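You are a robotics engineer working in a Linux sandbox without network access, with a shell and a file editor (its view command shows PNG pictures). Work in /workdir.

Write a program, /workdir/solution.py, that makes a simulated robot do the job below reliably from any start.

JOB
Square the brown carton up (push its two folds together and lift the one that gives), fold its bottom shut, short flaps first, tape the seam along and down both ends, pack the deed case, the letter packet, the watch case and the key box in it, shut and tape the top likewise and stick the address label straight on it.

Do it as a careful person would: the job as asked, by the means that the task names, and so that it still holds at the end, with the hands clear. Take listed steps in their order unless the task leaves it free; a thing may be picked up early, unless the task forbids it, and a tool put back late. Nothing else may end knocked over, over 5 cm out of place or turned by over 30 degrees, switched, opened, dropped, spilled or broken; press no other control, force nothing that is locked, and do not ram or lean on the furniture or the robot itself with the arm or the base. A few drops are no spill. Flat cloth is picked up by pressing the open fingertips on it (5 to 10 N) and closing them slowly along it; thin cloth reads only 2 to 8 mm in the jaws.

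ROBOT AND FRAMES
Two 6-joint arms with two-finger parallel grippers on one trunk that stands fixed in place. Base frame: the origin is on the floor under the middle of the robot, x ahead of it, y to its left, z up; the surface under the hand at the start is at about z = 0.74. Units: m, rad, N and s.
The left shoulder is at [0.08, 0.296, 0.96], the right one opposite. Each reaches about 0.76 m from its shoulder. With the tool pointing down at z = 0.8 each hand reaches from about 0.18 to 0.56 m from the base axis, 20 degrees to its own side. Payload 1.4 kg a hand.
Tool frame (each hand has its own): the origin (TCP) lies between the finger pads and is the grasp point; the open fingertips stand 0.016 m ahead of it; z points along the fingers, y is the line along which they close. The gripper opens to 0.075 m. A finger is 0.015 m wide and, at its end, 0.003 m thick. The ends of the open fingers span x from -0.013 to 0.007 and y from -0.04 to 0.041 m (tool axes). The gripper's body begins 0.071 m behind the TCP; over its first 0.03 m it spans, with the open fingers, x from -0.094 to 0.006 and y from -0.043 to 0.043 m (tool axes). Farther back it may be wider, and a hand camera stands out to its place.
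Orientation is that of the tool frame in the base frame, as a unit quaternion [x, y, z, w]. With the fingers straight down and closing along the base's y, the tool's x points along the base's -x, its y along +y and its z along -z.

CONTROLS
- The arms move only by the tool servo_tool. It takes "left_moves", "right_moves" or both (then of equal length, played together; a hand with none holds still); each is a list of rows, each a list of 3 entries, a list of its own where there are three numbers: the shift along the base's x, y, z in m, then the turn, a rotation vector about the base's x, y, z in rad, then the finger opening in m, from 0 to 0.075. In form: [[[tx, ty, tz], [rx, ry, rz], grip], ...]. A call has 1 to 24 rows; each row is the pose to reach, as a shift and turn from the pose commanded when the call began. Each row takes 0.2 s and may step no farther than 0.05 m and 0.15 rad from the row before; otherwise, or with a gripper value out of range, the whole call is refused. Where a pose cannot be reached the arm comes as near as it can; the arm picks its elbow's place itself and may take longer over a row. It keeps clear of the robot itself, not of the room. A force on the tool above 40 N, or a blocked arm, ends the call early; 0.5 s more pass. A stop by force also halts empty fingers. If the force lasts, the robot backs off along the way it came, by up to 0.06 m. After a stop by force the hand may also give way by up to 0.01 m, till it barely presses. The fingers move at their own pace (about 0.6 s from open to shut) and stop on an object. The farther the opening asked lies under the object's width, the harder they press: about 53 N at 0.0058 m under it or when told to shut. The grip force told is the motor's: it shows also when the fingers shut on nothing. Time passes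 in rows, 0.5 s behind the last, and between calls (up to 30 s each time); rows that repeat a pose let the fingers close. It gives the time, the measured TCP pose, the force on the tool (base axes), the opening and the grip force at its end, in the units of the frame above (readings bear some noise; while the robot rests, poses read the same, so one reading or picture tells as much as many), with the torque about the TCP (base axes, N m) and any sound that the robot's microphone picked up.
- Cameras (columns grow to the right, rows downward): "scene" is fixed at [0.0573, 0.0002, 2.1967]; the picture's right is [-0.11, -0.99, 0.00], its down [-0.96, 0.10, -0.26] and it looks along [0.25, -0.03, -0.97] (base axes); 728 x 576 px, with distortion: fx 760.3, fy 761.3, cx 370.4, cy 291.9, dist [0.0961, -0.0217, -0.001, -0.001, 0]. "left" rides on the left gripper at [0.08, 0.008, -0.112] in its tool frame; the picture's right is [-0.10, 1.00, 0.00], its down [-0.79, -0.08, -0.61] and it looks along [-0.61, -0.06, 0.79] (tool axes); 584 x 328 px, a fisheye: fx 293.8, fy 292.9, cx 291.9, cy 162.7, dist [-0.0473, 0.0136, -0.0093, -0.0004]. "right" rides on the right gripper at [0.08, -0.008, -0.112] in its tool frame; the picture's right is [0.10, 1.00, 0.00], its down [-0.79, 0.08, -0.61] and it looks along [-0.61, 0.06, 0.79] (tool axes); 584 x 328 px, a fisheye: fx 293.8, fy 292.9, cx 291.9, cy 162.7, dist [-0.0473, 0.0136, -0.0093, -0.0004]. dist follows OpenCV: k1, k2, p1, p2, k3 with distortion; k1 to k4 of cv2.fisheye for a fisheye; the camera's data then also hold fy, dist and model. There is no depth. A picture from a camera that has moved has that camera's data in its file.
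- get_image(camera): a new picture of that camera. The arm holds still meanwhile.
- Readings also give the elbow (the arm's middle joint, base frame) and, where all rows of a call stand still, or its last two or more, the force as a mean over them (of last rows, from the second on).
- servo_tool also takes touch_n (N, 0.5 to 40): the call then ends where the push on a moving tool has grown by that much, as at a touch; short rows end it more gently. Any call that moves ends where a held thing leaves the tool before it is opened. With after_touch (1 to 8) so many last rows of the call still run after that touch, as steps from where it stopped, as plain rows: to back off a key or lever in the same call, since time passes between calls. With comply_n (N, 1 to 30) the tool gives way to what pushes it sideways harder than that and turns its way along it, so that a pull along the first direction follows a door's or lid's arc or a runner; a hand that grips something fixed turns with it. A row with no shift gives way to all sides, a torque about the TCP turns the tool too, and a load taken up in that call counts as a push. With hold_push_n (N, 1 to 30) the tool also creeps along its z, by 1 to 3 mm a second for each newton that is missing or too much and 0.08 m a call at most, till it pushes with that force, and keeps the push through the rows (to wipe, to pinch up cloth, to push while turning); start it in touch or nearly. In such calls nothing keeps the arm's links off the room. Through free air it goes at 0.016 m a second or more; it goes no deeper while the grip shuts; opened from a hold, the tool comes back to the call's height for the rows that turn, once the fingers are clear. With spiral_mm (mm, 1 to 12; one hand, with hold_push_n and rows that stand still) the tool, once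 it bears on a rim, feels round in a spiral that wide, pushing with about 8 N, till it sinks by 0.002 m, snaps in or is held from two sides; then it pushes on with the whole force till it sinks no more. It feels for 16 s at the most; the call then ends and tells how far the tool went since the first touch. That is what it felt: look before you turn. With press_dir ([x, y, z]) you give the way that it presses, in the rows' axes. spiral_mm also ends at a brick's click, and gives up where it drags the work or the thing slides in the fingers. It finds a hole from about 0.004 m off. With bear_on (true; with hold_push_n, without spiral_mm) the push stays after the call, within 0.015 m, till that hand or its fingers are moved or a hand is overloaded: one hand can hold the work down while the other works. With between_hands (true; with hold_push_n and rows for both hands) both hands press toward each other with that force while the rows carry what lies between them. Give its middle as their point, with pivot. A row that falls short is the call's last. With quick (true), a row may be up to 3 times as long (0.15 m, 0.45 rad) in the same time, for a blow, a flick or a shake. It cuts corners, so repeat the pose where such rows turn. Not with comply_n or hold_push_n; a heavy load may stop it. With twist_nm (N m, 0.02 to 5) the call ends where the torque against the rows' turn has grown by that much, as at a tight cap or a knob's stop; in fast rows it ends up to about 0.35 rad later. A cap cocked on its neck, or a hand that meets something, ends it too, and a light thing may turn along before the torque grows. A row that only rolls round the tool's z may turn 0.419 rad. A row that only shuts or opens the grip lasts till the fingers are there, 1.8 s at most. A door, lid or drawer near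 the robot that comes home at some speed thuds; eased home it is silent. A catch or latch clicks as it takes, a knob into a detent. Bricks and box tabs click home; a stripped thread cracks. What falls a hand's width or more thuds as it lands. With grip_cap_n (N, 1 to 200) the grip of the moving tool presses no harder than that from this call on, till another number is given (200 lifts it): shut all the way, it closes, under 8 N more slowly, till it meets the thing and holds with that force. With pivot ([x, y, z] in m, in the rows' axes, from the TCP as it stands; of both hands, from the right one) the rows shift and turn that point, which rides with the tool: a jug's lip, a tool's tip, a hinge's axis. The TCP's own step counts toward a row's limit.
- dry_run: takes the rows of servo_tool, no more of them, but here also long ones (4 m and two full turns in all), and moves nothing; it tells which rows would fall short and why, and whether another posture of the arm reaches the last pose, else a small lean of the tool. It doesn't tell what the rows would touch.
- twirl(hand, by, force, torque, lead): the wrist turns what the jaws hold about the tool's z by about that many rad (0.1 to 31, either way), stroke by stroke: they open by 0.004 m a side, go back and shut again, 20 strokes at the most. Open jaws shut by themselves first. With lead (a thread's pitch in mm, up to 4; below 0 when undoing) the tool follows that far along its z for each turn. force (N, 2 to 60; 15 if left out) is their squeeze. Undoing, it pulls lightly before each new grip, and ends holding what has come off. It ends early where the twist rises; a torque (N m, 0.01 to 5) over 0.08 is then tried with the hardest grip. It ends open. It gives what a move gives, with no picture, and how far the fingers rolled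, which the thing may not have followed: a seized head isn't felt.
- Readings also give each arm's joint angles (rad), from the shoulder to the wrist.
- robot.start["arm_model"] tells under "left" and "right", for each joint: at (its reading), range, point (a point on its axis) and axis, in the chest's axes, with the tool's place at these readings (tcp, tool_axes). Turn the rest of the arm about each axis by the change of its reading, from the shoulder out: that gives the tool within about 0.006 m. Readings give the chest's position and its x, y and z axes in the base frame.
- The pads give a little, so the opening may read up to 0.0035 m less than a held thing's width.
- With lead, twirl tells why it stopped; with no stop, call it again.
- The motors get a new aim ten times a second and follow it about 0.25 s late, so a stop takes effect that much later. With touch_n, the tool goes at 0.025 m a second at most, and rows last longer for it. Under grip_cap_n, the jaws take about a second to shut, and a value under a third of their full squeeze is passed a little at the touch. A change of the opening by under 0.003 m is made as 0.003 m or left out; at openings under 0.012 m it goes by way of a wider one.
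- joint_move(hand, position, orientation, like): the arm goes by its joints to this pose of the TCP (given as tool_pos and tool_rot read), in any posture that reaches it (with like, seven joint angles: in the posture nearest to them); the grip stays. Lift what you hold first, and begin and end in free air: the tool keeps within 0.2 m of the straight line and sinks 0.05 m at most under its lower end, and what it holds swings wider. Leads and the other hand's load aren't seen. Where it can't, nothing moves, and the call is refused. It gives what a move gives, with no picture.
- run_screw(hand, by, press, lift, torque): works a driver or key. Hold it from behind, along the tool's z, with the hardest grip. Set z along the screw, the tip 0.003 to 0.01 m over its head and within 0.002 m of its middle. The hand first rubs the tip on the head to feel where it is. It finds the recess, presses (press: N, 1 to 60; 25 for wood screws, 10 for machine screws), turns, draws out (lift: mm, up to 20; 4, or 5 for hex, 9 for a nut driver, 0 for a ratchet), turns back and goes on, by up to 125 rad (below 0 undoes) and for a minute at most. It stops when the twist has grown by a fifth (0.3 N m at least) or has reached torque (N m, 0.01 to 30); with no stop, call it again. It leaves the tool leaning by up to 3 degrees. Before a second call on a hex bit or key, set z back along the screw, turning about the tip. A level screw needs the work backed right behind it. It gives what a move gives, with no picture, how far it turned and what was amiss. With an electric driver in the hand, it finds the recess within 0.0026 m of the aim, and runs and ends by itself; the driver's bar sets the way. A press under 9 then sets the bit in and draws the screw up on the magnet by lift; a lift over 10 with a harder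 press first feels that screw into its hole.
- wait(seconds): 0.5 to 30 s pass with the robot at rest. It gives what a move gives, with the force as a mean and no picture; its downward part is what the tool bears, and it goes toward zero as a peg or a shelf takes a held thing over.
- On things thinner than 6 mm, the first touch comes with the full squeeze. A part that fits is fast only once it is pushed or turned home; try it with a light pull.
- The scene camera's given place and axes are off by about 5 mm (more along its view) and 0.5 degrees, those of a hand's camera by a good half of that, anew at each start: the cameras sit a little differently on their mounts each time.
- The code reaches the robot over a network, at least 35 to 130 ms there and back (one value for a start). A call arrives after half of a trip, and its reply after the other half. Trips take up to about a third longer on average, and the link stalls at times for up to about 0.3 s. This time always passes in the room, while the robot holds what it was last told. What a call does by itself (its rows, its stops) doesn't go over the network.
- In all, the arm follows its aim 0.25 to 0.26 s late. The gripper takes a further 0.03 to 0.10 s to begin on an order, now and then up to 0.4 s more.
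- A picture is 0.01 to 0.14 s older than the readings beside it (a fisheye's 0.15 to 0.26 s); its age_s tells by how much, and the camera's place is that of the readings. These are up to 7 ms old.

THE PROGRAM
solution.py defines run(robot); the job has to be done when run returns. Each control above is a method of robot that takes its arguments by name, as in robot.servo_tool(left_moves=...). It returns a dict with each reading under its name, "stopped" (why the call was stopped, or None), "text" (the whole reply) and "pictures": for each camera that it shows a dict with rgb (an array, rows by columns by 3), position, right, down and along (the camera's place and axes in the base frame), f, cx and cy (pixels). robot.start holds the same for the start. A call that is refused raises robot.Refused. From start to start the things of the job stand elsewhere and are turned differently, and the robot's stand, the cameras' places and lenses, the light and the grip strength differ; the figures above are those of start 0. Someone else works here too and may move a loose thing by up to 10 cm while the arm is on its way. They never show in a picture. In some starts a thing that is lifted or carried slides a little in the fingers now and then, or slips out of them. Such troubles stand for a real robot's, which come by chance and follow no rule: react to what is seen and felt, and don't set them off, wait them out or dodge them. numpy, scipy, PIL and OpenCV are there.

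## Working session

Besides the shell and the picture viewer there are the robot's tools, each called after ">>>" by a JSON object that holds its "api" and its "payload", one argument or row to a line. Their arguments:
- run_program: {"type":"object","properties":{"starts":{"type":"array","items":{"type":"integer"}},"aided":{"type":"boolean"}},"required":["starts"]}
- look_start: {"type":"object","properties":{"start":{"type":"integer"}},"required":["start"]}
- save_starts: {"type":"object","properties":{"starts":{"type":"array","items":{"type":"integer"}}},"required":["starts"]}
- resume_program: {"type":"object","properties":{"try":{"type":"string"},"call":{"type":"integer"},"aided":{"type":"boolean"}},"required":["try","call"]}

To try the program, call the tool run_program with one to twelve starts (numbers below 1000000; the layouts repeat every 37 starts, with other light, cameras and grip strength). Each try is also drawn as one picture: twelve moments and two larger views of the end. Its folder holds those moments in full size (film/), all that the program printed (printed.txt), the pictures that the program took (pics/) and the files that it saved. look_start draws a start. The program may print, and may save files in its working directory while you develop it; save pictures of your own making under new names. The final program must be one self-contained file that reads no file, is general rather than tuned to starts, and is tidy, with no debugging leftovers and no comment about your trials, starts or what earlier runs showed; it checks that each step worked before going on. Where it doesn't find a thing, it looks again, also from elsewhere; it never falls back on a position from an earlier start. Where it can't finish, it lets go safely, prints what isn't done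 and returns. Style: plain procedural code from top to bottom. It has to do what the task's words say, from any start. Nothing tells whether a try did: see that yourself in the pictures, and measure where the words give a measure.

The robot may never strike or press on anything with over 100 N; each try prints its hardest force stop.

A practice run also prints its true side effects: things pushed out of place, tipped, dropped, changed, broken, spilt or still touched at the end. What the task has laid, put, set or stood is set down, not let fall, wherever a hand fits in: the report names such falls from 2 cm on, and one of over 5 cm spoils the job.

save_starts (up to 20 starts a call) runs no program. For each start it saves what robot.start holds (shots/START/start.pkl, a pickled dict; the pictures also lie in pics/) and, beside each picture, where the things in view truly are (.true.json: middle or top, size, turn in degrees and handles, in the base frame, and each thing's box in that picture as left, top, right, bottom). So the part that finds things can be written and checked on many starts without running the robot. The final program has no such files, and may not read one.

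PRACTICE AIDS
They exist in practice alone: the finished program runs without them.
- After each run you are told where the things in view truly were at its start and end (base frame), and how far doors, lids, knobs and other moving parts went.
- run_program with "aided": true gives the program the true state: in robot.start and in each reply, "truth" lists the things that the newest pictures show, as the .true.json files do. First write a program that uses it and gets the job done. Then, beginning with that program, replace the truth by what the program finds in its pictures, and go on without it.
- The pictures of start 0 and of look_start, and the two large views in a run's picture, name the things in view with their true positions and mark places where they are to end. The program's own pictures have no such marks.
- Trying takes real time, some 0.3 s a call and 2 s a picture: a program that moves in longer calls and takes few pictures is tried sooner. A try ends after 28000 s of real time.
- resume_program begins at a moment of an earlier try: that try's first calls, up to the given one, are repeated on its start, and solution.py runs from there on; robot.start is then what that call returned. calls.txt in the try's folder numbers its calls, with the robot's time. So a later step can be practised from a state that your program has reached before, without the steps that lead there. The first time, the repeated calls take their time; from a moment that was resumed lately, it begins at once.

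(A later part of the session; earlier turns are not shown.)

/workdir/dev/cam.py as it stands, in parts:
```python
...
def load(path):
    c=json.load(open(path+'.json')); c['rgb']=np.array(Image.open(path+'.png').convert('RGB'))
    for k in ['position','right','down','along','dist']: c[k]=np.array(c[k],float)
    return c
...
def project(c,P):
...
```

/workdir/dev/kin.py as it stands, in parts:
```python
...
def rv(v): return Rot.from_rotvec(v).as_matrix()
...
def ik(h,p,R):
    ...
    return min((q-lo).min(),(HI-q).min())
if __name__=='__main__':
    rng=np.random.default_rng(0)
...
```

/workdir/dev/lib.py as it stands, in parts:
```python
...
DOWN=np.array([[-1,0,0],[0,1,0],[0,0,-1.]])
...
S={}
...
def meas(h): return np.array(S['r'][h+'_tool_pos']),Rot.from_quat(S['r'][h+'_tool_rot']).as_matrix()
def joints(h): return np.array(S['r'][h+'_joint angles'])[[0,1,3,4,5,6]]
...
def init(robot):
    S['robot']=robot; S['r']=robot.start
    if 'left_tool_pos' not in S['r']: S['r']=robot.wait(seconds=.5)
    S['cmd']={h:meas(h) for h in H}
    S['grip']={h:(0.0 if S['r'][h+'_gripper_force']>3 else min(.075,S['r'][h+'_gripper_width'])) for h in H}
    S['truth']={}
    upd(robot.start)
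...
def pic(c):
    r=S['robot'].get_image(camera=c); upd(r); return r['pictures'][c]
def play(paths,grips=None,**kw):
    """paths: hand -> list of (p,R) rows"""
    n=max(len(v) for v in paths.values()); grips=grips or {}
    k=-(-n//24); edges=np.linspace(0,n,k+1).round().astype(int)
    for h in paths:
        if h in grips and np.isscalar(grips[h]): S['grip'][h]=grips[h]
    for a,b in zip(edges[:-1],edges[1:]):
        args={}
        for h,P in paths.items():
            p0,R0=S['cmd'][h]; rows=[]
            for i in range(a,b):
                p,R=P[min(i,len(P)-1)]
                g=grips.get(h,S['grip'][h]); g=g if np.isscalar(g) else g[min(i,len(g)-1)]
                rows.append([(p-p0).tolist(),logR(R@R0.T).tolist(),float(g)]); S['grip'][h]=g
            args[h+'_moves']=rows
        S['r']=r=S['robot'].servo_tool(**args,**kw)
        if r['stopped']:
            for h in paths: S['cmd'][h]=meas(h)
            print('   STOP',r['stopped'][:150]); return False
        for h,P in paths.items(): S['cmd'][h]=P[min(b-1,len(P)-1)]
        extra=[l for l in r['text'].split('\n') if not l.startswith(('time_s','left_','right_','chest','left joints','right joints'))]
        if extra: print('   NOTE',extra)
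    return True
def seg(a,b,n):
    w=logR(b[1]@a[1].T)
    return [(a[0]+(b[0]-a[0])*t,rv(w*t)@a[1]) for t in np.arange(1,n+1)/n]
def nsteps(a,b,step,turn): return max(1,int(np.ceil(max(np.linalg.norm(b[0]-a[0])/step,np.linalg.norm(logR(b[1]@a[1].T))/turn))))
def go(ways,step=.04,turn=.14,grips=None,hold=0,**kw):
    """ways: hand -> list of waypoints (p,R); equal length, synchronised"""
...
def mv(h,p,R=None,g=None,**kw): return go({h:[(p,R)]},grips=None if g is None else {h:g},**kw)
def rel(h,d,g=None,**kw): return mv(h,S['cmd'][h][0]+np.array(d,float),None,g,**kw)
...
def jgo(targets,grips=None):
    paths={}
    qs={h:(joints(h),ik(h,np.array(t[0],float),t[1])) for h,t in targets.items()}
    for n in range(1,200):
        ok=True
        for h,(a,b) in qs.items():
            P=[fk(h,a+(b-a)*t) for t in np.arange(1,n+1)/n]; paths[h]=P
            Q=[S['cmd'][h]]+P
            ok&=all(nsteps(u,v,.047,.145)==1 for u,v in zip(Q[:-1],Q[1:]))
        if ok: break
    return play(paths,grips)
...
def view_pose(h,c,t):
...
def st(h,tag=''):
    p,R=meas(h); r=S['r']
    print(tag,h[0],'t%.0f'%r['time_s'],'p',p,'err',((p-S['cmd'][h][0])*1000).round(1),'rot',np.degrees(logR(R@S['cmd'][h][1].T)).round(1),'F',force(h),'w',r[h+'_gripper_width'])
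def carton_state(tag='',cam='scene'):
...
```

View /workdir/v/a.png

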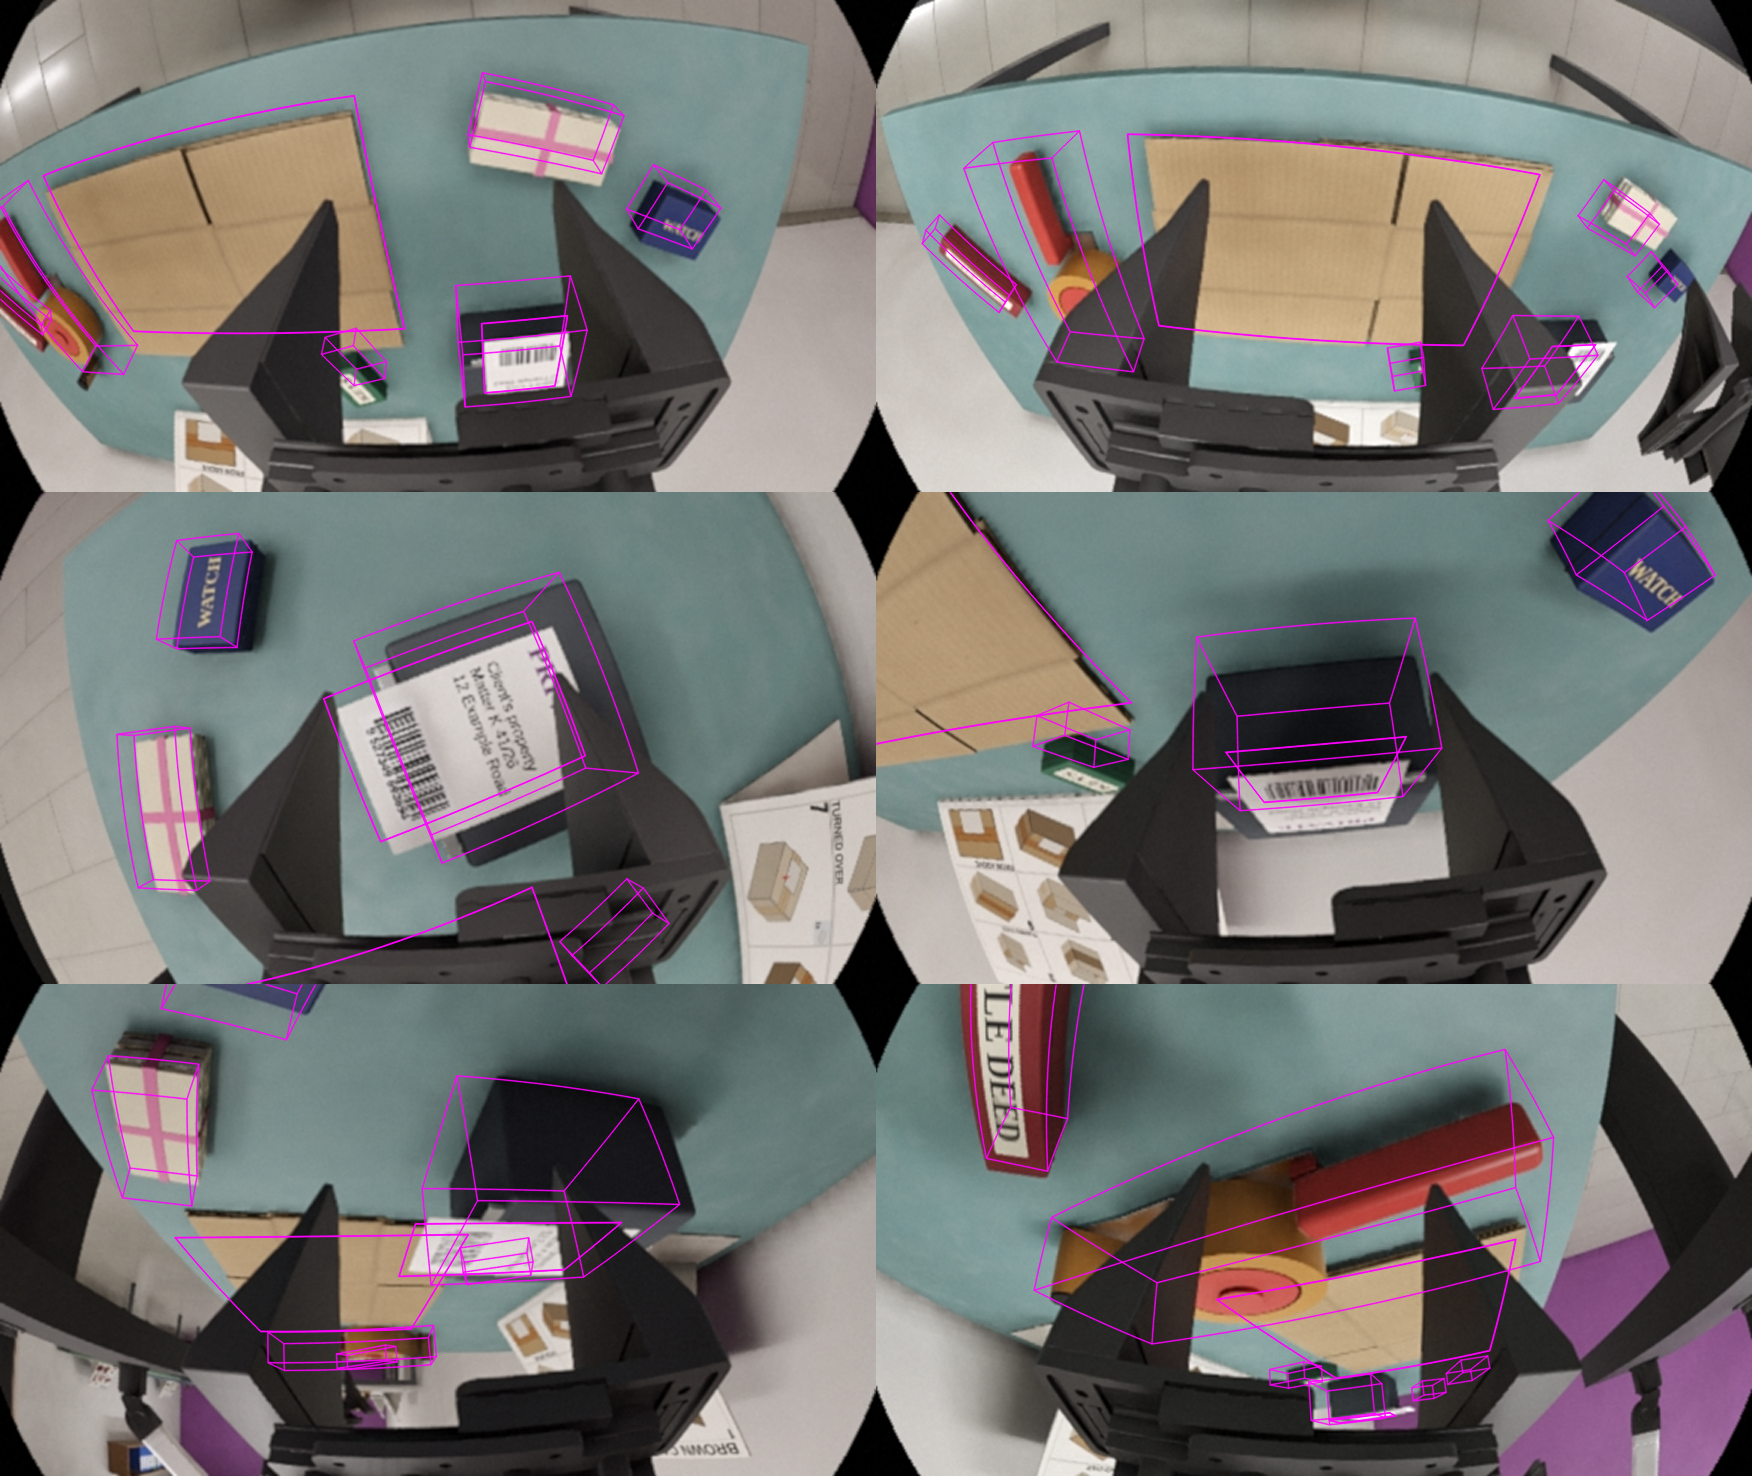

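```bash
cd /workdir/dev; cat > ../solution.py <<'E'
import sys; sys.path.insert(0,'/workdir/dev')
from lib import *
def run(robot):
    init(robot)
    go({'right':[([.3,-.3,1.0],DOWN)],'left':[([.3,.3,1.0],DOWN)]})
    # gripper pictures
    for R,g in [(rv([0,0,0])@DOWN,0.0),(rv([0,0,1.57])@DOWN,0.0),(rv([0,0,1.57])@DOWN,0.075)]:
        m,p,Rv=view_pose('left',[.3,.17,.97],[.3,-.1,.97]); print(m)
        jgo({'right':([.3,-.1,.92],R),'left':(p,Rv)},{'right':g,'left':.075}); robot.wait(seconds=.5); pic('left')
    RL=rv([-.6,0,0])@DOWN; RR=rv([.5,0,0])@DOWN
    xc=.475
    jgo({'right':([xc,-.27,.85],RR),'left':([xc,.2,.85],RL)},{'right':0.,'left':0.})
    def tip(p,R): return (np.array(p)-.016*R[:,2],R)
    go({'right':[tip([xc,-.255,.76],RR)],'left':[tip([xc,.172,.76],RL)]})
    for h in H:
        rel(h,[0,0,-.03],step=.01,touch_n=5); st(h,'table'); rel(h,[0,0,.001])
    mv('left',S['cmd']['left'][0]+[0,-.008,0],step=.005)
    rel('right',[0,.03,0],step=.005,touch_n=5); st('right'); st('left')
    carton_state('pushed')
    p0=S['cmd']['right'][0]
    for a0,a1 in [(0,15),(15,45),(45,90),(90,115)]:
        P=[(p0+[0,.16*(1-np.cos(a))+.002,.16*np.sin(a)],RR) for a in np.radians(np.linspace(a0,a1,8)[1:])]
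        play({'right':P}); st('right'); st('left'); carton_state(a1)
    rel('right',[0,-.15,0]); carton_state('released')
    robot.wait(seconds=5); carton_state('5 s')
E
```

```text
(no output)
```

>>> {"api": "run_program", "payload": {
  "starts": [3],
  "aided": true
}}

```text
start 3: the program crashed; ended at 16 s after 11 calls; force stops 0; side effects: none; picture: runs/005_start3/film.png
truly, at the start (base frame, m): brown carton middle [0.475, 0.04, 0.742], turned -90.0 degrees; deed case middle [0.533, -0.534, 0.758], turned 45.0 degrees; brown carton inside top [0.43, 0.04, 0.823], turned -90.0 degrees; letter packet middle [0.381, 0.304, 0.752], turned -106.0 degrees; watch case middle [0.468, 0.435, 0.756], turned 66.0 degrees; key box middle [0.654, 0.092, 0.753], turned -161.0 degrees; address label middle [0.59, 0.28, 0.815], turned -90.0 degrees; brown carton left bottom flap middle [0.388, 0.08, 0.748], turned to 0.0 degrees (shut 90.0, open 0.0); brown carton back bottom flap middle [0.384, -0.12, 0.751], turned to 0.0 degrees (shut 90.0, open 0.0); brown carton front bottom flap middle [0.384, 0.04, 0.742], turned to 0.0 degrees (shut 90.0, open 0.0); brown carton left wall middle [0.475, 0.08, 0.748], turned to 2.0 degrees (shut 90.0, open 0.0); brown carton back wall middle [0.475, -0.12, 0.751], turned to 178.0 degrees (shut 90.0, open 0.0); brown carton left top flap middle [0.562, 0.08, 0.748], turned to 0.0 degrees (shut 90.0, open 0.0); label feeder middle [0.616, 0.28, 0.777], turned -90.0 degrees; brown carton front top flap middle [0.566, 0.04, 0.742], turned to 0.0 degrees (shut 90.0, open 0.0); brown carton back top flap middle [0.566, -0.12, 0.751], turned to 0.0 degrees (shut 90.0, open 0.0)
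truly, at the end (base frame, m): deed case middle [0.533, -0.534, 0.758], turned 45.0 degrees; brown carton inside top [0.43, 0.04, 0.823], turned -90.0 degrees; letter packet middle [0.381, 0.304, 0.752], turned -106.0 degrees; watch case middle [0.468, 0.435, 0.756], turned 66.0 degrees; key box middle [0.654, 0.092, 0.753], turned -161.0 degrees; address label middle [0.59, 0.28, 0.815], turned -90.0 degrees; brown carton back bottom flap middle [0.384, -0.12, 0.751], turned to 0.0 degrees (shut 90.0, open 0.0); brown carton left bottom flap middle [0.388, 0.08, 0.748], turned to 0.0 degrees (shut 90.0, open 0.0); brown carton front bottom flap middle [0.384, 0.04, 0.742], turned to 0.0 degrees (shut 90.0, open 0.0); brown carton back wall middle [0.475, -0.12, 0.751], turned to 178.0 degrees (shut 90.0, open 0.0); brown carton left wall middle [0.475, 0.08, 0.748], turned to 2.0 degrees (shut 90.0, open 0.0); brown carton back top flap middle [0.566, -0.12, 0.751], turned to 0.0 degrees (shut 90.0, open 0.0); brown carton left top flap middle [0.562, 0.08, 0.748], turned to 0.0 degrees (shut 90.0, open 0.0); brown carton front top flap middle [0.566, 0.04, 0.742], turned to 0.0 degrees (shut 90.0, open 0.0); red tape gun middle [0.504, -0.348, 0.769], turned 5.0 degrees; label feeder middle [0.616, 0.28, 0.777], turned -90.0 degrees
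truly, parts that move: brown carton left bottom flap turns from 90 (shut) to 0 (open) degrees: 0 at the start, 0 to 0 on the way, 0 at the end; brown carton back bottom flap turns from 90 (shut) to 0 (open) degrees: 0 at the start, 0 to 0 on the way, 0 at the end; brown carton front bottom flap turns from 90 (shut) to 0 (open) degrees: 0 at the start, 0 to 0 on the way, 0 at the end; brown carton left wall turns from 90 (shut) to 0 (open) degrees: 2 at the start, 2 to 2 on the way, 2 at the end; brown carton back wall turns from 90 (shut) to 0 (open) degrees: 178 at the start, 178 to 178 on the way, 178 at the end; brown carton left top flap turns from 90 (shut) to 0 (open) degrees: 0 at the start, 0 to 0 on the way, 0 at the end; brown carton front top flap turns from 90 (shut) to 0 (open) degrees: 0 at the start, 0 to 0 on the way, 0 at the end; brown carton back top flap turns from 90 (shut) to 0 (open) degrees: 0 at the start, 0 to 0 on the way, 0 at the end
0.8539201431275409
0.8539201431275409
   NOTE ['right hand out of reach, approached as far as the arm can: row 11 (row 11: the arm would meet the other arm; short by 0.004 m and 0.175 rad)']
0.8539201431275409
Traceback (most recent call last):
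  File "solution.py", line 12, in run
    jgo({'right':([xc,-.27,.85],RR),'left':([xc,.2,.85],RL)},{'right':0.,'left':0.})
    ~~~^^^^^^^^^^^^^^^^^^^^^^^^^^^^^^^^^^^^^^^^^^^^^^^^^^^^^^^^^^^^^^^^^^^^^^^^^^^^^
  File "/workdir/dev/lib.py", line 78, in jgo
    return play(paths,grips)
  File "/workdir/dev/lib.py", line 40, in play
    S['r']=r=S['robot'].servo_tool(**args,**kw)
             ~~~~~~~~~~~~~~~~~~~~~^^^^^^^^^^^^^
Refused: row 1 steps farther than a row can; nothing moved
```

```bash
cd /workdir/dev; python3 - <<'E'
s=open('lib.py').read()
s=s.replace("""        if extra: print('   NOTE',extra)
""","""        if extra:
            print('   NOTE',extra)
            for h in paths:
                if any(l.startswith(h+' hand out of reach') for l in extra): S['cmd'][h]=meas(h)
""")
s=s.replace("qs={h:(joints(h),","qs={h:(ik(h,*S['cmd'][h]),")
open('lib.py','w').write(s)
s=open('../solution.py').read()
a=s.index("    # gripper");b=s.index("    RL=")
open('../solution.py','w').write(s[:a]+s[b:])
E
python3 sheet.py last left 2 1.5
```

```text
/workdir/runs/005_start3 3 (1752, 984)
```

View /workdir/v/a.png

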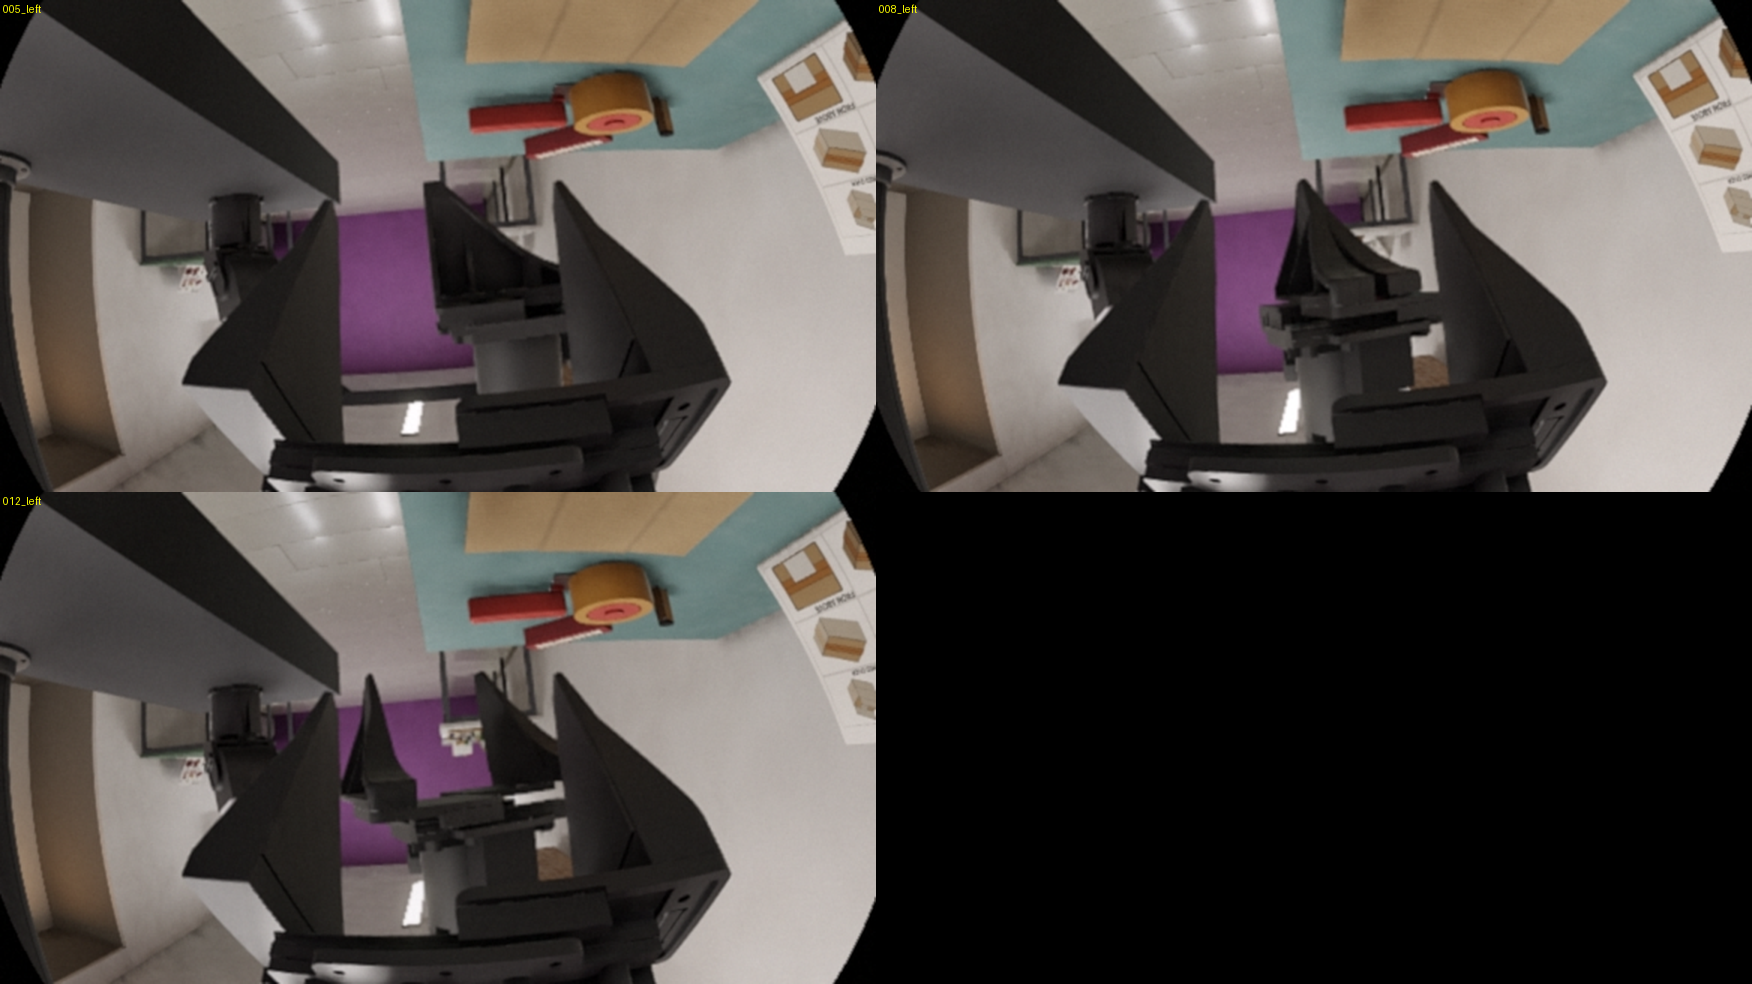

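>>> {"api": "run_program", "payload": {
  "starts": [3],
  "aided": true
}}

```text
start 3: the program ran to its end; ended at 26 s after 22 calls; force stops 0; side effects: cp label feed is still touched; picture: runs/006_start3/film.png
truly, at the start (base frame, m): brown carton middle [0.475, 0.04, 0.742], turned -90.0 degrees; deed case middle [0.533, -0.534, 0.758], turned 45.0 degrees; brown carton inside top [0.43, 0.04, 0.823], turned -90.0 degrees; letter packet middle [0.381, 0.304, 0.752], turned -106.0 degrees; watch case middle [0.468, 0.435, 0.756], turned 66.0 degrees; key box middle [0.654, 0.092, 0.753], turned -161.0 degrees; address label middle [0.59, 0.28, 0.815], turned -90.0 degrees; brown carton left bottom flap middle [0.388, 0.08, 0.748], turned to 0.0 degrees (shut 90.0, open 0.0); brown carton back bottom flap middle [0.384, -0.12, 0.751], turned to 0.0 degrees (shut 90.0, open 0.0); brown carton front bottom flap middle [0.384, 0.04, 0.742], turned to 0.0 degrees (shut 90.0, open 0.0); brown carton left wall middle [0.475, 0.08, 0.748], turned to 2.0 degrees (shut 90.0, open 0.0); brown carton back wall middle [0.475, -0.12, 0.751], turned to 178.0 degrees (shut 90.0, open 0.0); brown carton left top flap middle [0.562, 0.08, 0.748], turned to 0.0 degrees (shut 90.0, open 0.0); label feeder middle [0.616, 0.28, 0.777], turned -90.0 degrees; brown carton front top flap middle [0.566, 0.04, 0.742], turned to 0.0 degrees (shut 90.0, open 0.0); brown carton back top flap middle [0.566, -0.12, 0.751], turned to 0.0 degrees (shut 90.0, open 0.0)
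truly, at the end (base frame, m): brown carton middle [0.475, 0.04, 0.742], turned -90.0 degrees; deed case middle [0.533, -0.534, 0.758], turned 45.0 degrees; brown carton inside top [0.43, 0.04, 0.823], turned -90.0 degrees; letter packet middle [0.381, 0.304, 0.752], turned -106.0 degrees; watch case middle [0.468, 0.435, 0.756], turned 66.0 degrees; key box middle [0.654, 0.092, 0.753], turned -161.0 degrees; address label middle [0.59, 0.28, 0.815], turned -90.0 degrees; brown carton left wall middle [0.475, 0.08, 0.748], turned to 2.0 degrees (shut 90.0, open 0.0); brown carton left top flap middle [0.562, 0.08, 0.748], turned to 0.0 degrees (shut 90.0, open 0.0); brown carton left bottom flap middle [0.388, 0.08, 0.748], turned to 0.0 degrees (shut 90.0, open 0.0); brown carton back wall middle [0.475, -0.12, 0.751], turned to 178.0 degrees (shut 90.0, open 0.0); brown carton front top flap middle [0.566, 0.04, 0.742], turned to 0.0 degrees (shut 90.0, open 0.0); brown carton front bottom flap middle [0.384, 0.04, 0.742], turned to 0.0 degrees (shut 90.0, open 0.0); label feeder middle [0.616, 0.28, 0.777], turned -90.0 degrees; brown carton back bottom flap middle [0.384, -0.12, 0.751], turned to 0.0 degrees (shut 90.0, open 0.0); brown carton back top flap middle [0.566, -0.12, 0.751], turned to 0.0 degrees (shut 90.0, open 0.0)
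truly, parts that move: brown carton left bottom flap turns from 90 (shut) to 0 (open) degrees: 0 at the start, 0 to 0 on the way, 0 at the end; brown carton back bottom flap turns from 90 (shut) to 0 (open) degrees: 0 at the start, 0 to 0 on the way, 0 at the end; brown carton front bottom flap turns from 90 (shut) to 0 (open) degrees: 0 at the start, 0 to 0 on the way, 0 at the end; brown carton left wall turns from 90 (shut) to 0 (open) degrees: 2 at the start, 2 to 2 on the way, 2 at the end; brown carton back wall turns from 90 (shut) to 0 (open) degrees: 178 at the start, 178 to 178 on the way, 178 at the end; brown carton left top flap turns from 90 (shut) to 0 (open) degrees: 0 at the start, 0 to 0 on the way, 0 at the end; brown carton front top flap turns from 90 (shut) to 0 (open) degrees: 0 at the start, 0 to 0 on the way, 0 at the end; brown carton back top flap turns from 90 (shut) to 0 (open) degrees: 0 at the start, 0 to 0 on the way, 0 at the end
   STOP stopped in row 2 (left hand): the force on the tool changed by as much as was asked; the commanded pose now lies on the row's line, as far along as th
table l t6 p [0.476  0.1815 0.7911] err [0. 0. 0.] rot [0. 0. 0.] F [-0.7 -0.6  1.8] w 0.0
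   STOP stopped in row 3 (right hand): the force on the tool changed by as much as was asked; the commanded pose now lies on the row's line, as far along as t
table r t8 p [ 0.4727 -0.2539  0.7737] err [0. 0. 0.] rot [0. 0. 0.] F [0.1 0.8 1.4] w 0.0
 r t11 p [ 0.4726 -0.2258  0.7726] err [-0.1 -1.9 -2.1] rot [-0.2 -0.1  0.1] F [ 0.7 -0.3 -0.8] w 0.0
 l t11 p [0.4763 0.1734 0.7907] err [ 0.3 -0.1 -1.4] rot [ 0.7 -0.1  0. ] F [ 0.2 -0.1  2. ] w 0.0
pushed C [0.475, 0.04, 0.742] yaw -90.0 tilt 0 | babo 0 | bato 0 | bawa 178 | frbo 0 | frto 0 | lebo 0 | leto 0 | lewa 2
 r t13 p [ 0.4737 -0.2187  0.8118] err [ 1.  -2.3 -4.3] rot [-0.9 -0.2 -0.1] F [-0.7  0.4  0.4] w 0.0
 l t13 p [0.4763 0.1734 0.7907] err [ 0.3 -0.1 -1.4] rot [ 0.7 -0.1  0. ] F [-0.7  0.7  2.5] w 0.0
15 C [0.475, 0.04, 0.742] yaw -90.0 tilt 0 | babo 0 | bato 0 | bawa 178 | frbo 0 | frto 0 | lebo 0 | leto 0 | lewa 2
 r t15 p [ 0.4719 -0.1774  0.8851] err [-0.8 -2.4 -2.7] rot [-0.6 -0.2 -0.1] F [ 0.3  0.6 -0.1] w 0.0
 l t15 p [0.4763 0.1734 0.7907] err [ 0.3 -0.1 -1.4] rot [ 0.7 -0.1  0. ] F [-0.9 -0.4  2.8] w 0.0
45 C [0.475, 0.04, 0.742] yaw -90.0 tilt 0 | babo 0 | bato 0 | bawa 178 | frbo 0 | frto 0 | lebo 0 | leto 0 | lewa 2
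 r t17 p [ 0.4722 -0.0646  0.9325] err [-0.5 -2.7 -2.2] rot [-0.8 -0.3  0.1] F [-3.6 -0.2 -0.5] w 0.0
 l t17 p [0.4763 0.1734 0.7908] err [ 0.3 -0.1 -1.3] rot [ 0.7 -0.1  0. ] F [ 0.3 -0.5  2.9] w 0.0
90 C [0.475, 0.04, 0.742] yaw -90.0 tilt 0 | babo 0 | bato 0 | bawa 178 | frbo 0 | frto 0 | lebo 0 | leto 0 | lewa 2
 r t19 p [0.4731 0.003  0.9176] err [ 0.4 -2.7 -2.1] rot [-0.9 -0.4  0. ] F [-2.8 -0.9 -0.8] w 0.0
 l t19 p [0.4763 0.1734 0.7908] err [ 0.3 -0.1 -1.3] rot [ 0.7 -0.1  0. ] F [ 0.1 -0.2  1.3] w 0.0
115 C [0.475, 0.04, 0.742] yaw -90.0 tilt 0 | babo 0 | bato 0 | bawa 178 | frbo 0 | frto 0 | lebo 0 | leto 0 | lewa 2
released C [0.475, 0.04, 0.742] yaw -90.0 tilt 0 | babo 0 | bato 0 | bawa 178 | frbo 0 | frto 0 | lebo 0 | leto 0 | lewa 2
5 s C [0.475, 0.04, 0.742] yaw -90.0 tilt 0 | babo 0 | bato 0 | bawa 178 | frbo 0 | frto 0 | lebo 0 | leto 0 | lewa 2
```

```bash
cd /workdir/dev; cat > layouts.py <<'E'
from cam import *
def truth(s):
    T={}
    for c in ['scene','left','right']:
        for t in json.load(open(f'/workdir/shots/{s}/pics/000_{c}.true.json'))['things']: T[t['name']]=t
    return T
def topview(c,z=.74,res=.004,x0=.05,x1=1.0,y0=-.75,y1=.75):
    xs=np.arange(x1,x0,-res);ys=np.arange(y1,y0,-res)
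    P=np.stack(list(np.meshgrid(xs,ys,indexing='ij'))+[np.full((len(xs),len(ys)),z)],-1)
    uv=project(c,P).astype(np.float32)
    return cv2.remap(c['rgb'],uv[...,0],uv[...,1],cv2.INTER_LINEAR)
if __name__=='__main__':
    ims=[]
    for s in range(37):
        c=load(f'/workdir/shots/{s}/pics/000_scene'); im=topview(c,res=.0045)
        px=lambda x,y:(int((.75-y)/.0045),int((1-x)/.0045))
        for y in(.3,-.3): cv2.circle(im,px(.06,y),3,(255,255,0),-1)
        cv2.rectangle(im,px(.45,.12),px(.29,-.12),(255,0,255),1)
        cv2.putText(im,str(s),(3,15),0,.5,(255,255,0),1); ims.append(im)
    while len(ims)%6: ims.append(ims[0]*0)
    Image.fromarray(np.vstack([np.hstack(ims[i:i+6]) for i in range(0,len(ims),6)])).save('../v/a.png')
E
python3 layouts.py
```

```text
(no output)
```

View /workdir/v/a.png

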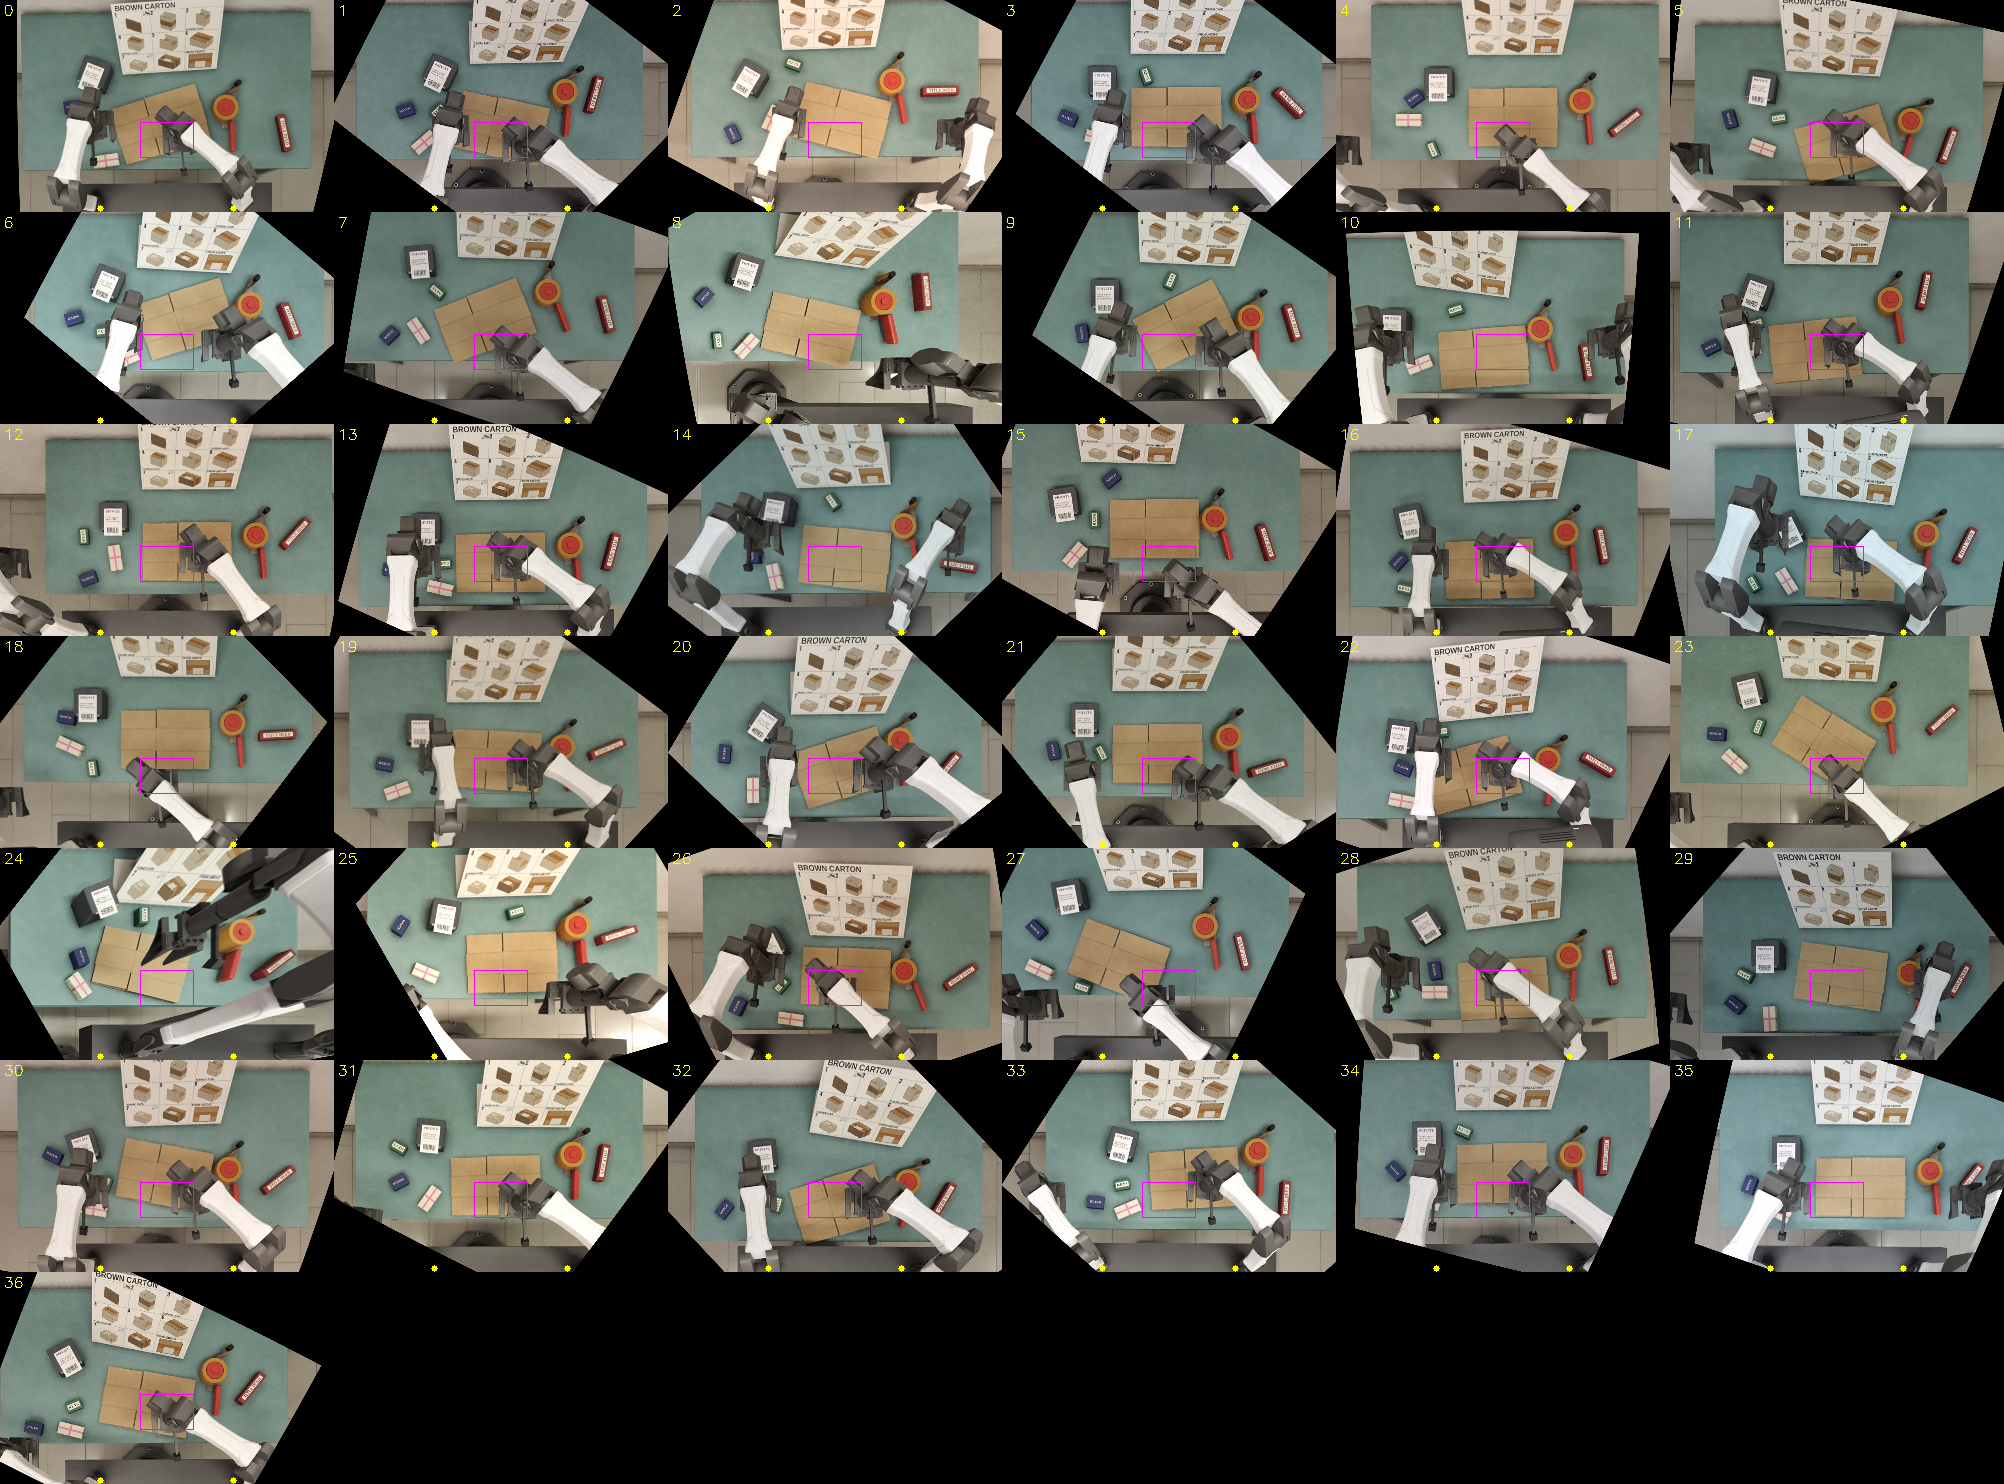

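```bash
cd /workdir/dev; cat >> lib.py <<'E'
def tip(p,R): return (np.array(p,float)-.016*R[:,2],R)
def tip_of(h,m=False):
    p,R=meas(h) if m else S['cmd'][h]
    return p+.016*R[:,2]
E
cat > ../solution.py <<'E'
import sys; sys.path.insert(0,'/workdir/dev')
from lib import *
def run(robot):
    init(robot)
    go({'right':[([.3,-.3,1.0],DOWN)],'left':[([.3,.3,1.0],DOWN)]})
    RL=DOWN; RR=rv([.15,0,0])@DOWN
    xc=.425
    jgo({'right':([xc,-.305,.85],RR),'left':([xc-.03,.125,.85],RL)},{'right':0.,'left':0.})
    go({'right':[tip([xc,-.305,.76],RR)],'left':[tip([xc-.03,.123,.76],RL)]})
    for h in H:
        rel(h,[0,0,-.03],step=.01,touch_n=5); st(h,'table'); rel(h,[0,0,.001])
    rel('left',[0,-.008,0],step=.005)
    rel('right',[0,.03,0],step=.005,touch_n=5); st('right'); st('left')
    carton_state('pushed')
    p0=S['cmd']['right'][0]; t0=tip_of('left')
    for a0,a1 in [(0,15),(15,45),(45,90),(90,115)]:
        A=np.radians(np.linspace(a0,a1,8)[1:])
        P=[(p0+[0,.16*(1-np.cos(a))+.002,.16*np.sin(a)],RR) for a in A]
        L=[tip(t0,rv([-max(0,a-.6)*.65,0,0])@DOWN) for a in A]
        play({'right':P,'left':L}); st('right'); st('left'); carton_state(a1)
    rel('right',[0,-.15,0]); carton_state('released')
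    robot.wait(seconds=5); carton_state('5 s')
E
```

```text
(no output)
```

>>> {"api": "run_program", "payload": {
  "starts": [35],
  "aided": true
}}

```text
start 35: the program ran to its end; ended at 27 s after 22 calls; force stops 0; side effects: cp label is still touched; picture: runs/007_start35/film.png
truly, at the start (base frame, m): deed case middle [0.458, -0.566, 0.758], turned 143.0 degrees; brown carton inside top [0.38, -0.01, 0.823], turned -90.0 degrees; letter packet middle [0.309, 0.277, 0.752], turned -116.0 degrees; watch case middle [0.428, 0.403, 0.756], turned -21.0 degrees; key box middle [0.417, 0.224, 0.753], turned -23.0 degrees; address label middle [0.54, 0.23, 0.815], turned -90.0 degrees; brown carton left bottom flap middle [0.338, 0.03, 0.748], turned to 0.0 degrees (shut 90.0, open 0.0); red tape gun middle [0.454, -0.398, 0.769], turned 5.0 degrees; brown carton front bottom flap middle [0.334, -0.01, 0.742], turned to 0.0 degrees (shut 90.0, open 0.0); brown carton left wall middle [0.425, 0.03, 0.748], turned to 2.0 degrees (shut 90.0, open 0.0); brown carton right bottom flap middle [0.338, -0.21, 0.745], turned to -0.0 degrees (shut 90.0, open 0.0); brown carton left top flap middle [0.512, 0.03, 0.748], turned to 0.0 degrees (shut 90.0, open 0.0); label feeder middle [0.566, 0.23, 0.777], turned -90.0 degrees; brown carton back bottom flap middle [0.334, -0.17, 0.751], turned to 0.0 degrees (shut 90.0, open 0.0); brown carton front top flap middle [0.516, -0.01, 0.742], turned to 0.0 degrees (shut 90.0, open 0.0); brown carton back wall middle [0.425, -0.17, 0.751], turned to 178.0 degrees (shut 90.0, open 0.0)
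truly, at the end (base frame, m): deed case middle [0.458, -0.566, 0.758], turned 143.0 degrees; brown carton inside top [0.38, -0.01, 0.823], turned -90.0 degrees; letter packet middle [0.309, 0.277, 0.752], turned -116.0 degrees; watch case middle [0.428, 0.403, 0.756], turned -21.0 degrees; key box middle [0.417, 0.224, 0.753], turned -23.0 degrees; address label middle [0.54, 0.23, 0.815], turned -90.0 degrees; brown carton left wall middle [0.425, 0.03, 0.748], turned to 2.0 degrees (shut 90.0, open 0.0); brown carton left bottom flap middle [0.338, 0.03, 0.748], turned to 0.0 degrees (shut 90.0, open 0.0); brown carton front bottom flap middle [0.334, -0.01, 0.742], turned to 0.0 degrees (shut 90.0, open 0.0); brown carton left top flap middle [0.512, 0.03, 0.748], turned to 0.0 degrees (shut 90.0, open 0.0); brown carton back wall middle [0.425, -0.17, 0.751], turned to 178.0 degrees (shut 90.0, open 0.0); brown carton front top flap middle [0.516, -0.01, 0.742], turned to 0.0 degrees (shut 90.0, open 0.0); brown carton back bottom flap middle [0.334, -0.17, 0.751], turned to 0.0 degrees (shut 90.0, open 0.0); brown carton back top flap middle [0.516, -0.17, 0.751], turned to 0.0 degrees (shut 90.0, open 0.0); label feeder middle [0.566, 0.23, 0.777], turned -90.0 degrees; red tape gun middle [0.454, -0.398, 0.769], turned 5.0 degrees
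truly, parts that move: brown carton left bottom flap turns from 90 (shut) to 0 (open) degrees: 0 at the start, 0 to 0 on the way, 0 at the end; brown carton front bottom flap turns from 90 (shut) to 0 (open) degrees: 0 at the start, 0 to 0 on the way, 0 at the end; brown carton left wall turns from 90 (shut) to 0 (open) degrees: 2 at the start, 2 to 2 on the way, 2 at the end; brown carton right bottom flap turns from 90 (shut) to 0 (open) degrees: -0 at the start, -0 to -0 on the way, -0 at the end; brown carton left top flap turns from 90 (shut) to 0 (open) degrees: 0 at the start, 0 to 0 on the way, 0 at the end; brown carton back bottom flap turns from 90 (shut) to 0 (open) degrees: 0 at the start, 0 to 0 on the way, 0 at the end; brown carton front top flap turns from 90 (shut) to 0 (open) degrees: 0 at the start, 0 to 0 on the way, 0 at the end; brown carton back wall turns from 90 (shut) to 0 (open) degrees: 178 at the start, 178 to 178 on the way, 178 at the end
   STOP stopped in row 4 (left hand): the force on the tool changed by as much as was asked; the commanded pose now lies on the row's line, as far along as th
table l t6 p [0.3949 0.1226 0.7555] err [0. 0. 0.] rot [0. 0. 0.] F [0.1 1.  2.2] w 0.0
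   STOP stopped in row 4 (right hand): the force on the tool changed by as much as was asked; the commanded pose now lies on the row's line, as far along as t
table r t9 p [ 0.4256 -0.3069  0.7553] err [0. 0. 0.] rot [0. 0. 0.] F [ 0.7 -0.2  0.7] w 0.0
   STOP stopped in row 3 (right hand): the force on the tool changed by as much as was asked; the commanded pose now lies on the row's line, as far along as t
 r t12 p [ 0.4249 -0.3035  0.7556] err [0. 0. 0.] rot [0. 0. 0.] F [ 0.3 -0.5 -0.2] w 0.0
 l t12 p [0.396  0.115  0.7566] err [1.1 0.4 0.1] rot [-0.2 -0.3 -0.1] F [-0.3 -0.3  0.1] w 0.0
pushed babo 0 | bato 0 | bawa 178 | frbo 0 | frto 0 | lebo 0 | leto 0 | lewa 2 | ribo -0
 r t14 p [ 0.4243 -0.2956  0.7942] err [-0.6  0.4 -2.8] rot [ 0.5 -0.1 -0. ] F [ 0.7 -0.4 -0.8] w 0.0
 l t14 p [0.396  0.115  0.7566] err [1.1 0.5 0.1] rot [-0.5 -0.2 -0.3] F [-0.1  0.2 -1. ] w 0.0
15 babo 0 | bato 0 | bawa 178 | frbo 0 | frto 0 | lebo 0 | leto 0 | lewa 2 | ribo -0
 r t16 p [ 0.4258 -0.255   0.8668] err [ 0.9 -0.4 -1.9] rot [ 0.6 -0.1 -0. ] F [ 0.9 -1.2 -0.7] w 0.0
 l t16 p [0.3955 0.1172 0.7556] err [ 0.6  0.7 -0.8] rot [ 0.  -0.2  0.1] F [ 0.1 -0.6 -0.5] w 0.0
45 babo 0 | bato 0 | bawa 178 | frbo 0 | frto 0 | lebo 0 | leto 0 | lewa 2 | ribo -0
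 r t18 p [ 0.4246 -0.1409  0.9164] err [-0.3  0.6  0.8] rot [ 1.  -0.3 -0. ] F [-1.5 -0.7 -0.6] w 0.0
 l t18 p [0.3956 0.1242 0.7543] err [0.7 0.2 0.9] rot [0.  0.1 0.3] F [-0.1 -0.1 -1.3] w 0.0
90 babo 0 | bato 0 | bawa 178 | frbo 0 | frto 0 | lebo 0 | leto 0 | lewa 2 | ribo -0
 r t20 p [ 0.4233 -0.0726  0.9006] err [-1.6  1.3 -0. ] rot [ 0.9 -0.   0.1] F [-0.2 -0.2  1. ] w 0.0
 l t20 p [0.3941 0.1162 0.7666] err [ -0.8 -11.   16.3] rot [-5.6 -3.  -3.2] F [-6.4 -6.7 13.6] w 0.0
115 babo 0 | bato 0 | bawa 178 | frbo 0 | frto 0 | lebo 0 | leto 0 | lewa 2 | ribo -0
released babo 0 | bato 0 | bawa 178 | frbo 0 | frto 0 | lebo 0 | leto 0 | lewa 2 | ribo -0
5 s babo 0 | bato 0 | bawa 178 | frbo 0 | frto 0 | lebo 0 | leto 0 | lewa 2 | ribo -0
```

```bash
cd /workdir/dev; cat > ../solution.py <<'E'
import sys; sys.path.insert(0,'/workdir/dev')
from lib import *
def run(robot):
    init(robot)
    go({'right':[([.3,-.3,1.0],DOWN)],'left':[([.3,.3,1.0],DOWN)]})
    RL=DOWN; RR=rv([.15,0,0])@DOWN
    xc=.425
    jgo({'right':([xc,-.305,.85],RR),'left':([xc-.07,.125,.85],RL)},{'right':0.,'left':0.})
    go({'right':[tip([xc,-.305,.755],RR)],'left':[tip([xc-.07,.123,.755],RL)]})
    for h in H:
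        rel(h,[0,0,-.03],step=.01,touch_n=5); st(h,'table'); rel(h,[0,0,.002])
    rel('left',[0,-.008,0],step=.005)
    rel('right',[0,.022,0],step=.005); st('right'); st('left')
    carton_state('pushed')
    p0=S['cmd']['right'][0]; t0=tip_of('left')
    for a0,a1 in [(0,15),(15,45),(45,90),(90,110)]:
        A=np.radians(np.linspace(a0,a1,8)[1:])
        P=[(p0+[0,.16*(1-np.cos(a))+.002,.16*np.sin(a)],RR) for a in A]
        L=[tip(t0,rv([-max(0,a-.7)*.6,0,0])@DOWN) for a in A]
        play({'right':P,'left':L}); st('right'); st('left'); carton_state(a1)
    rel('right',[0,-.15,0]); carton_state('released')
    robot.wait(seconds=5); carton_state('5 s')
E
```

```text
(no output)
```

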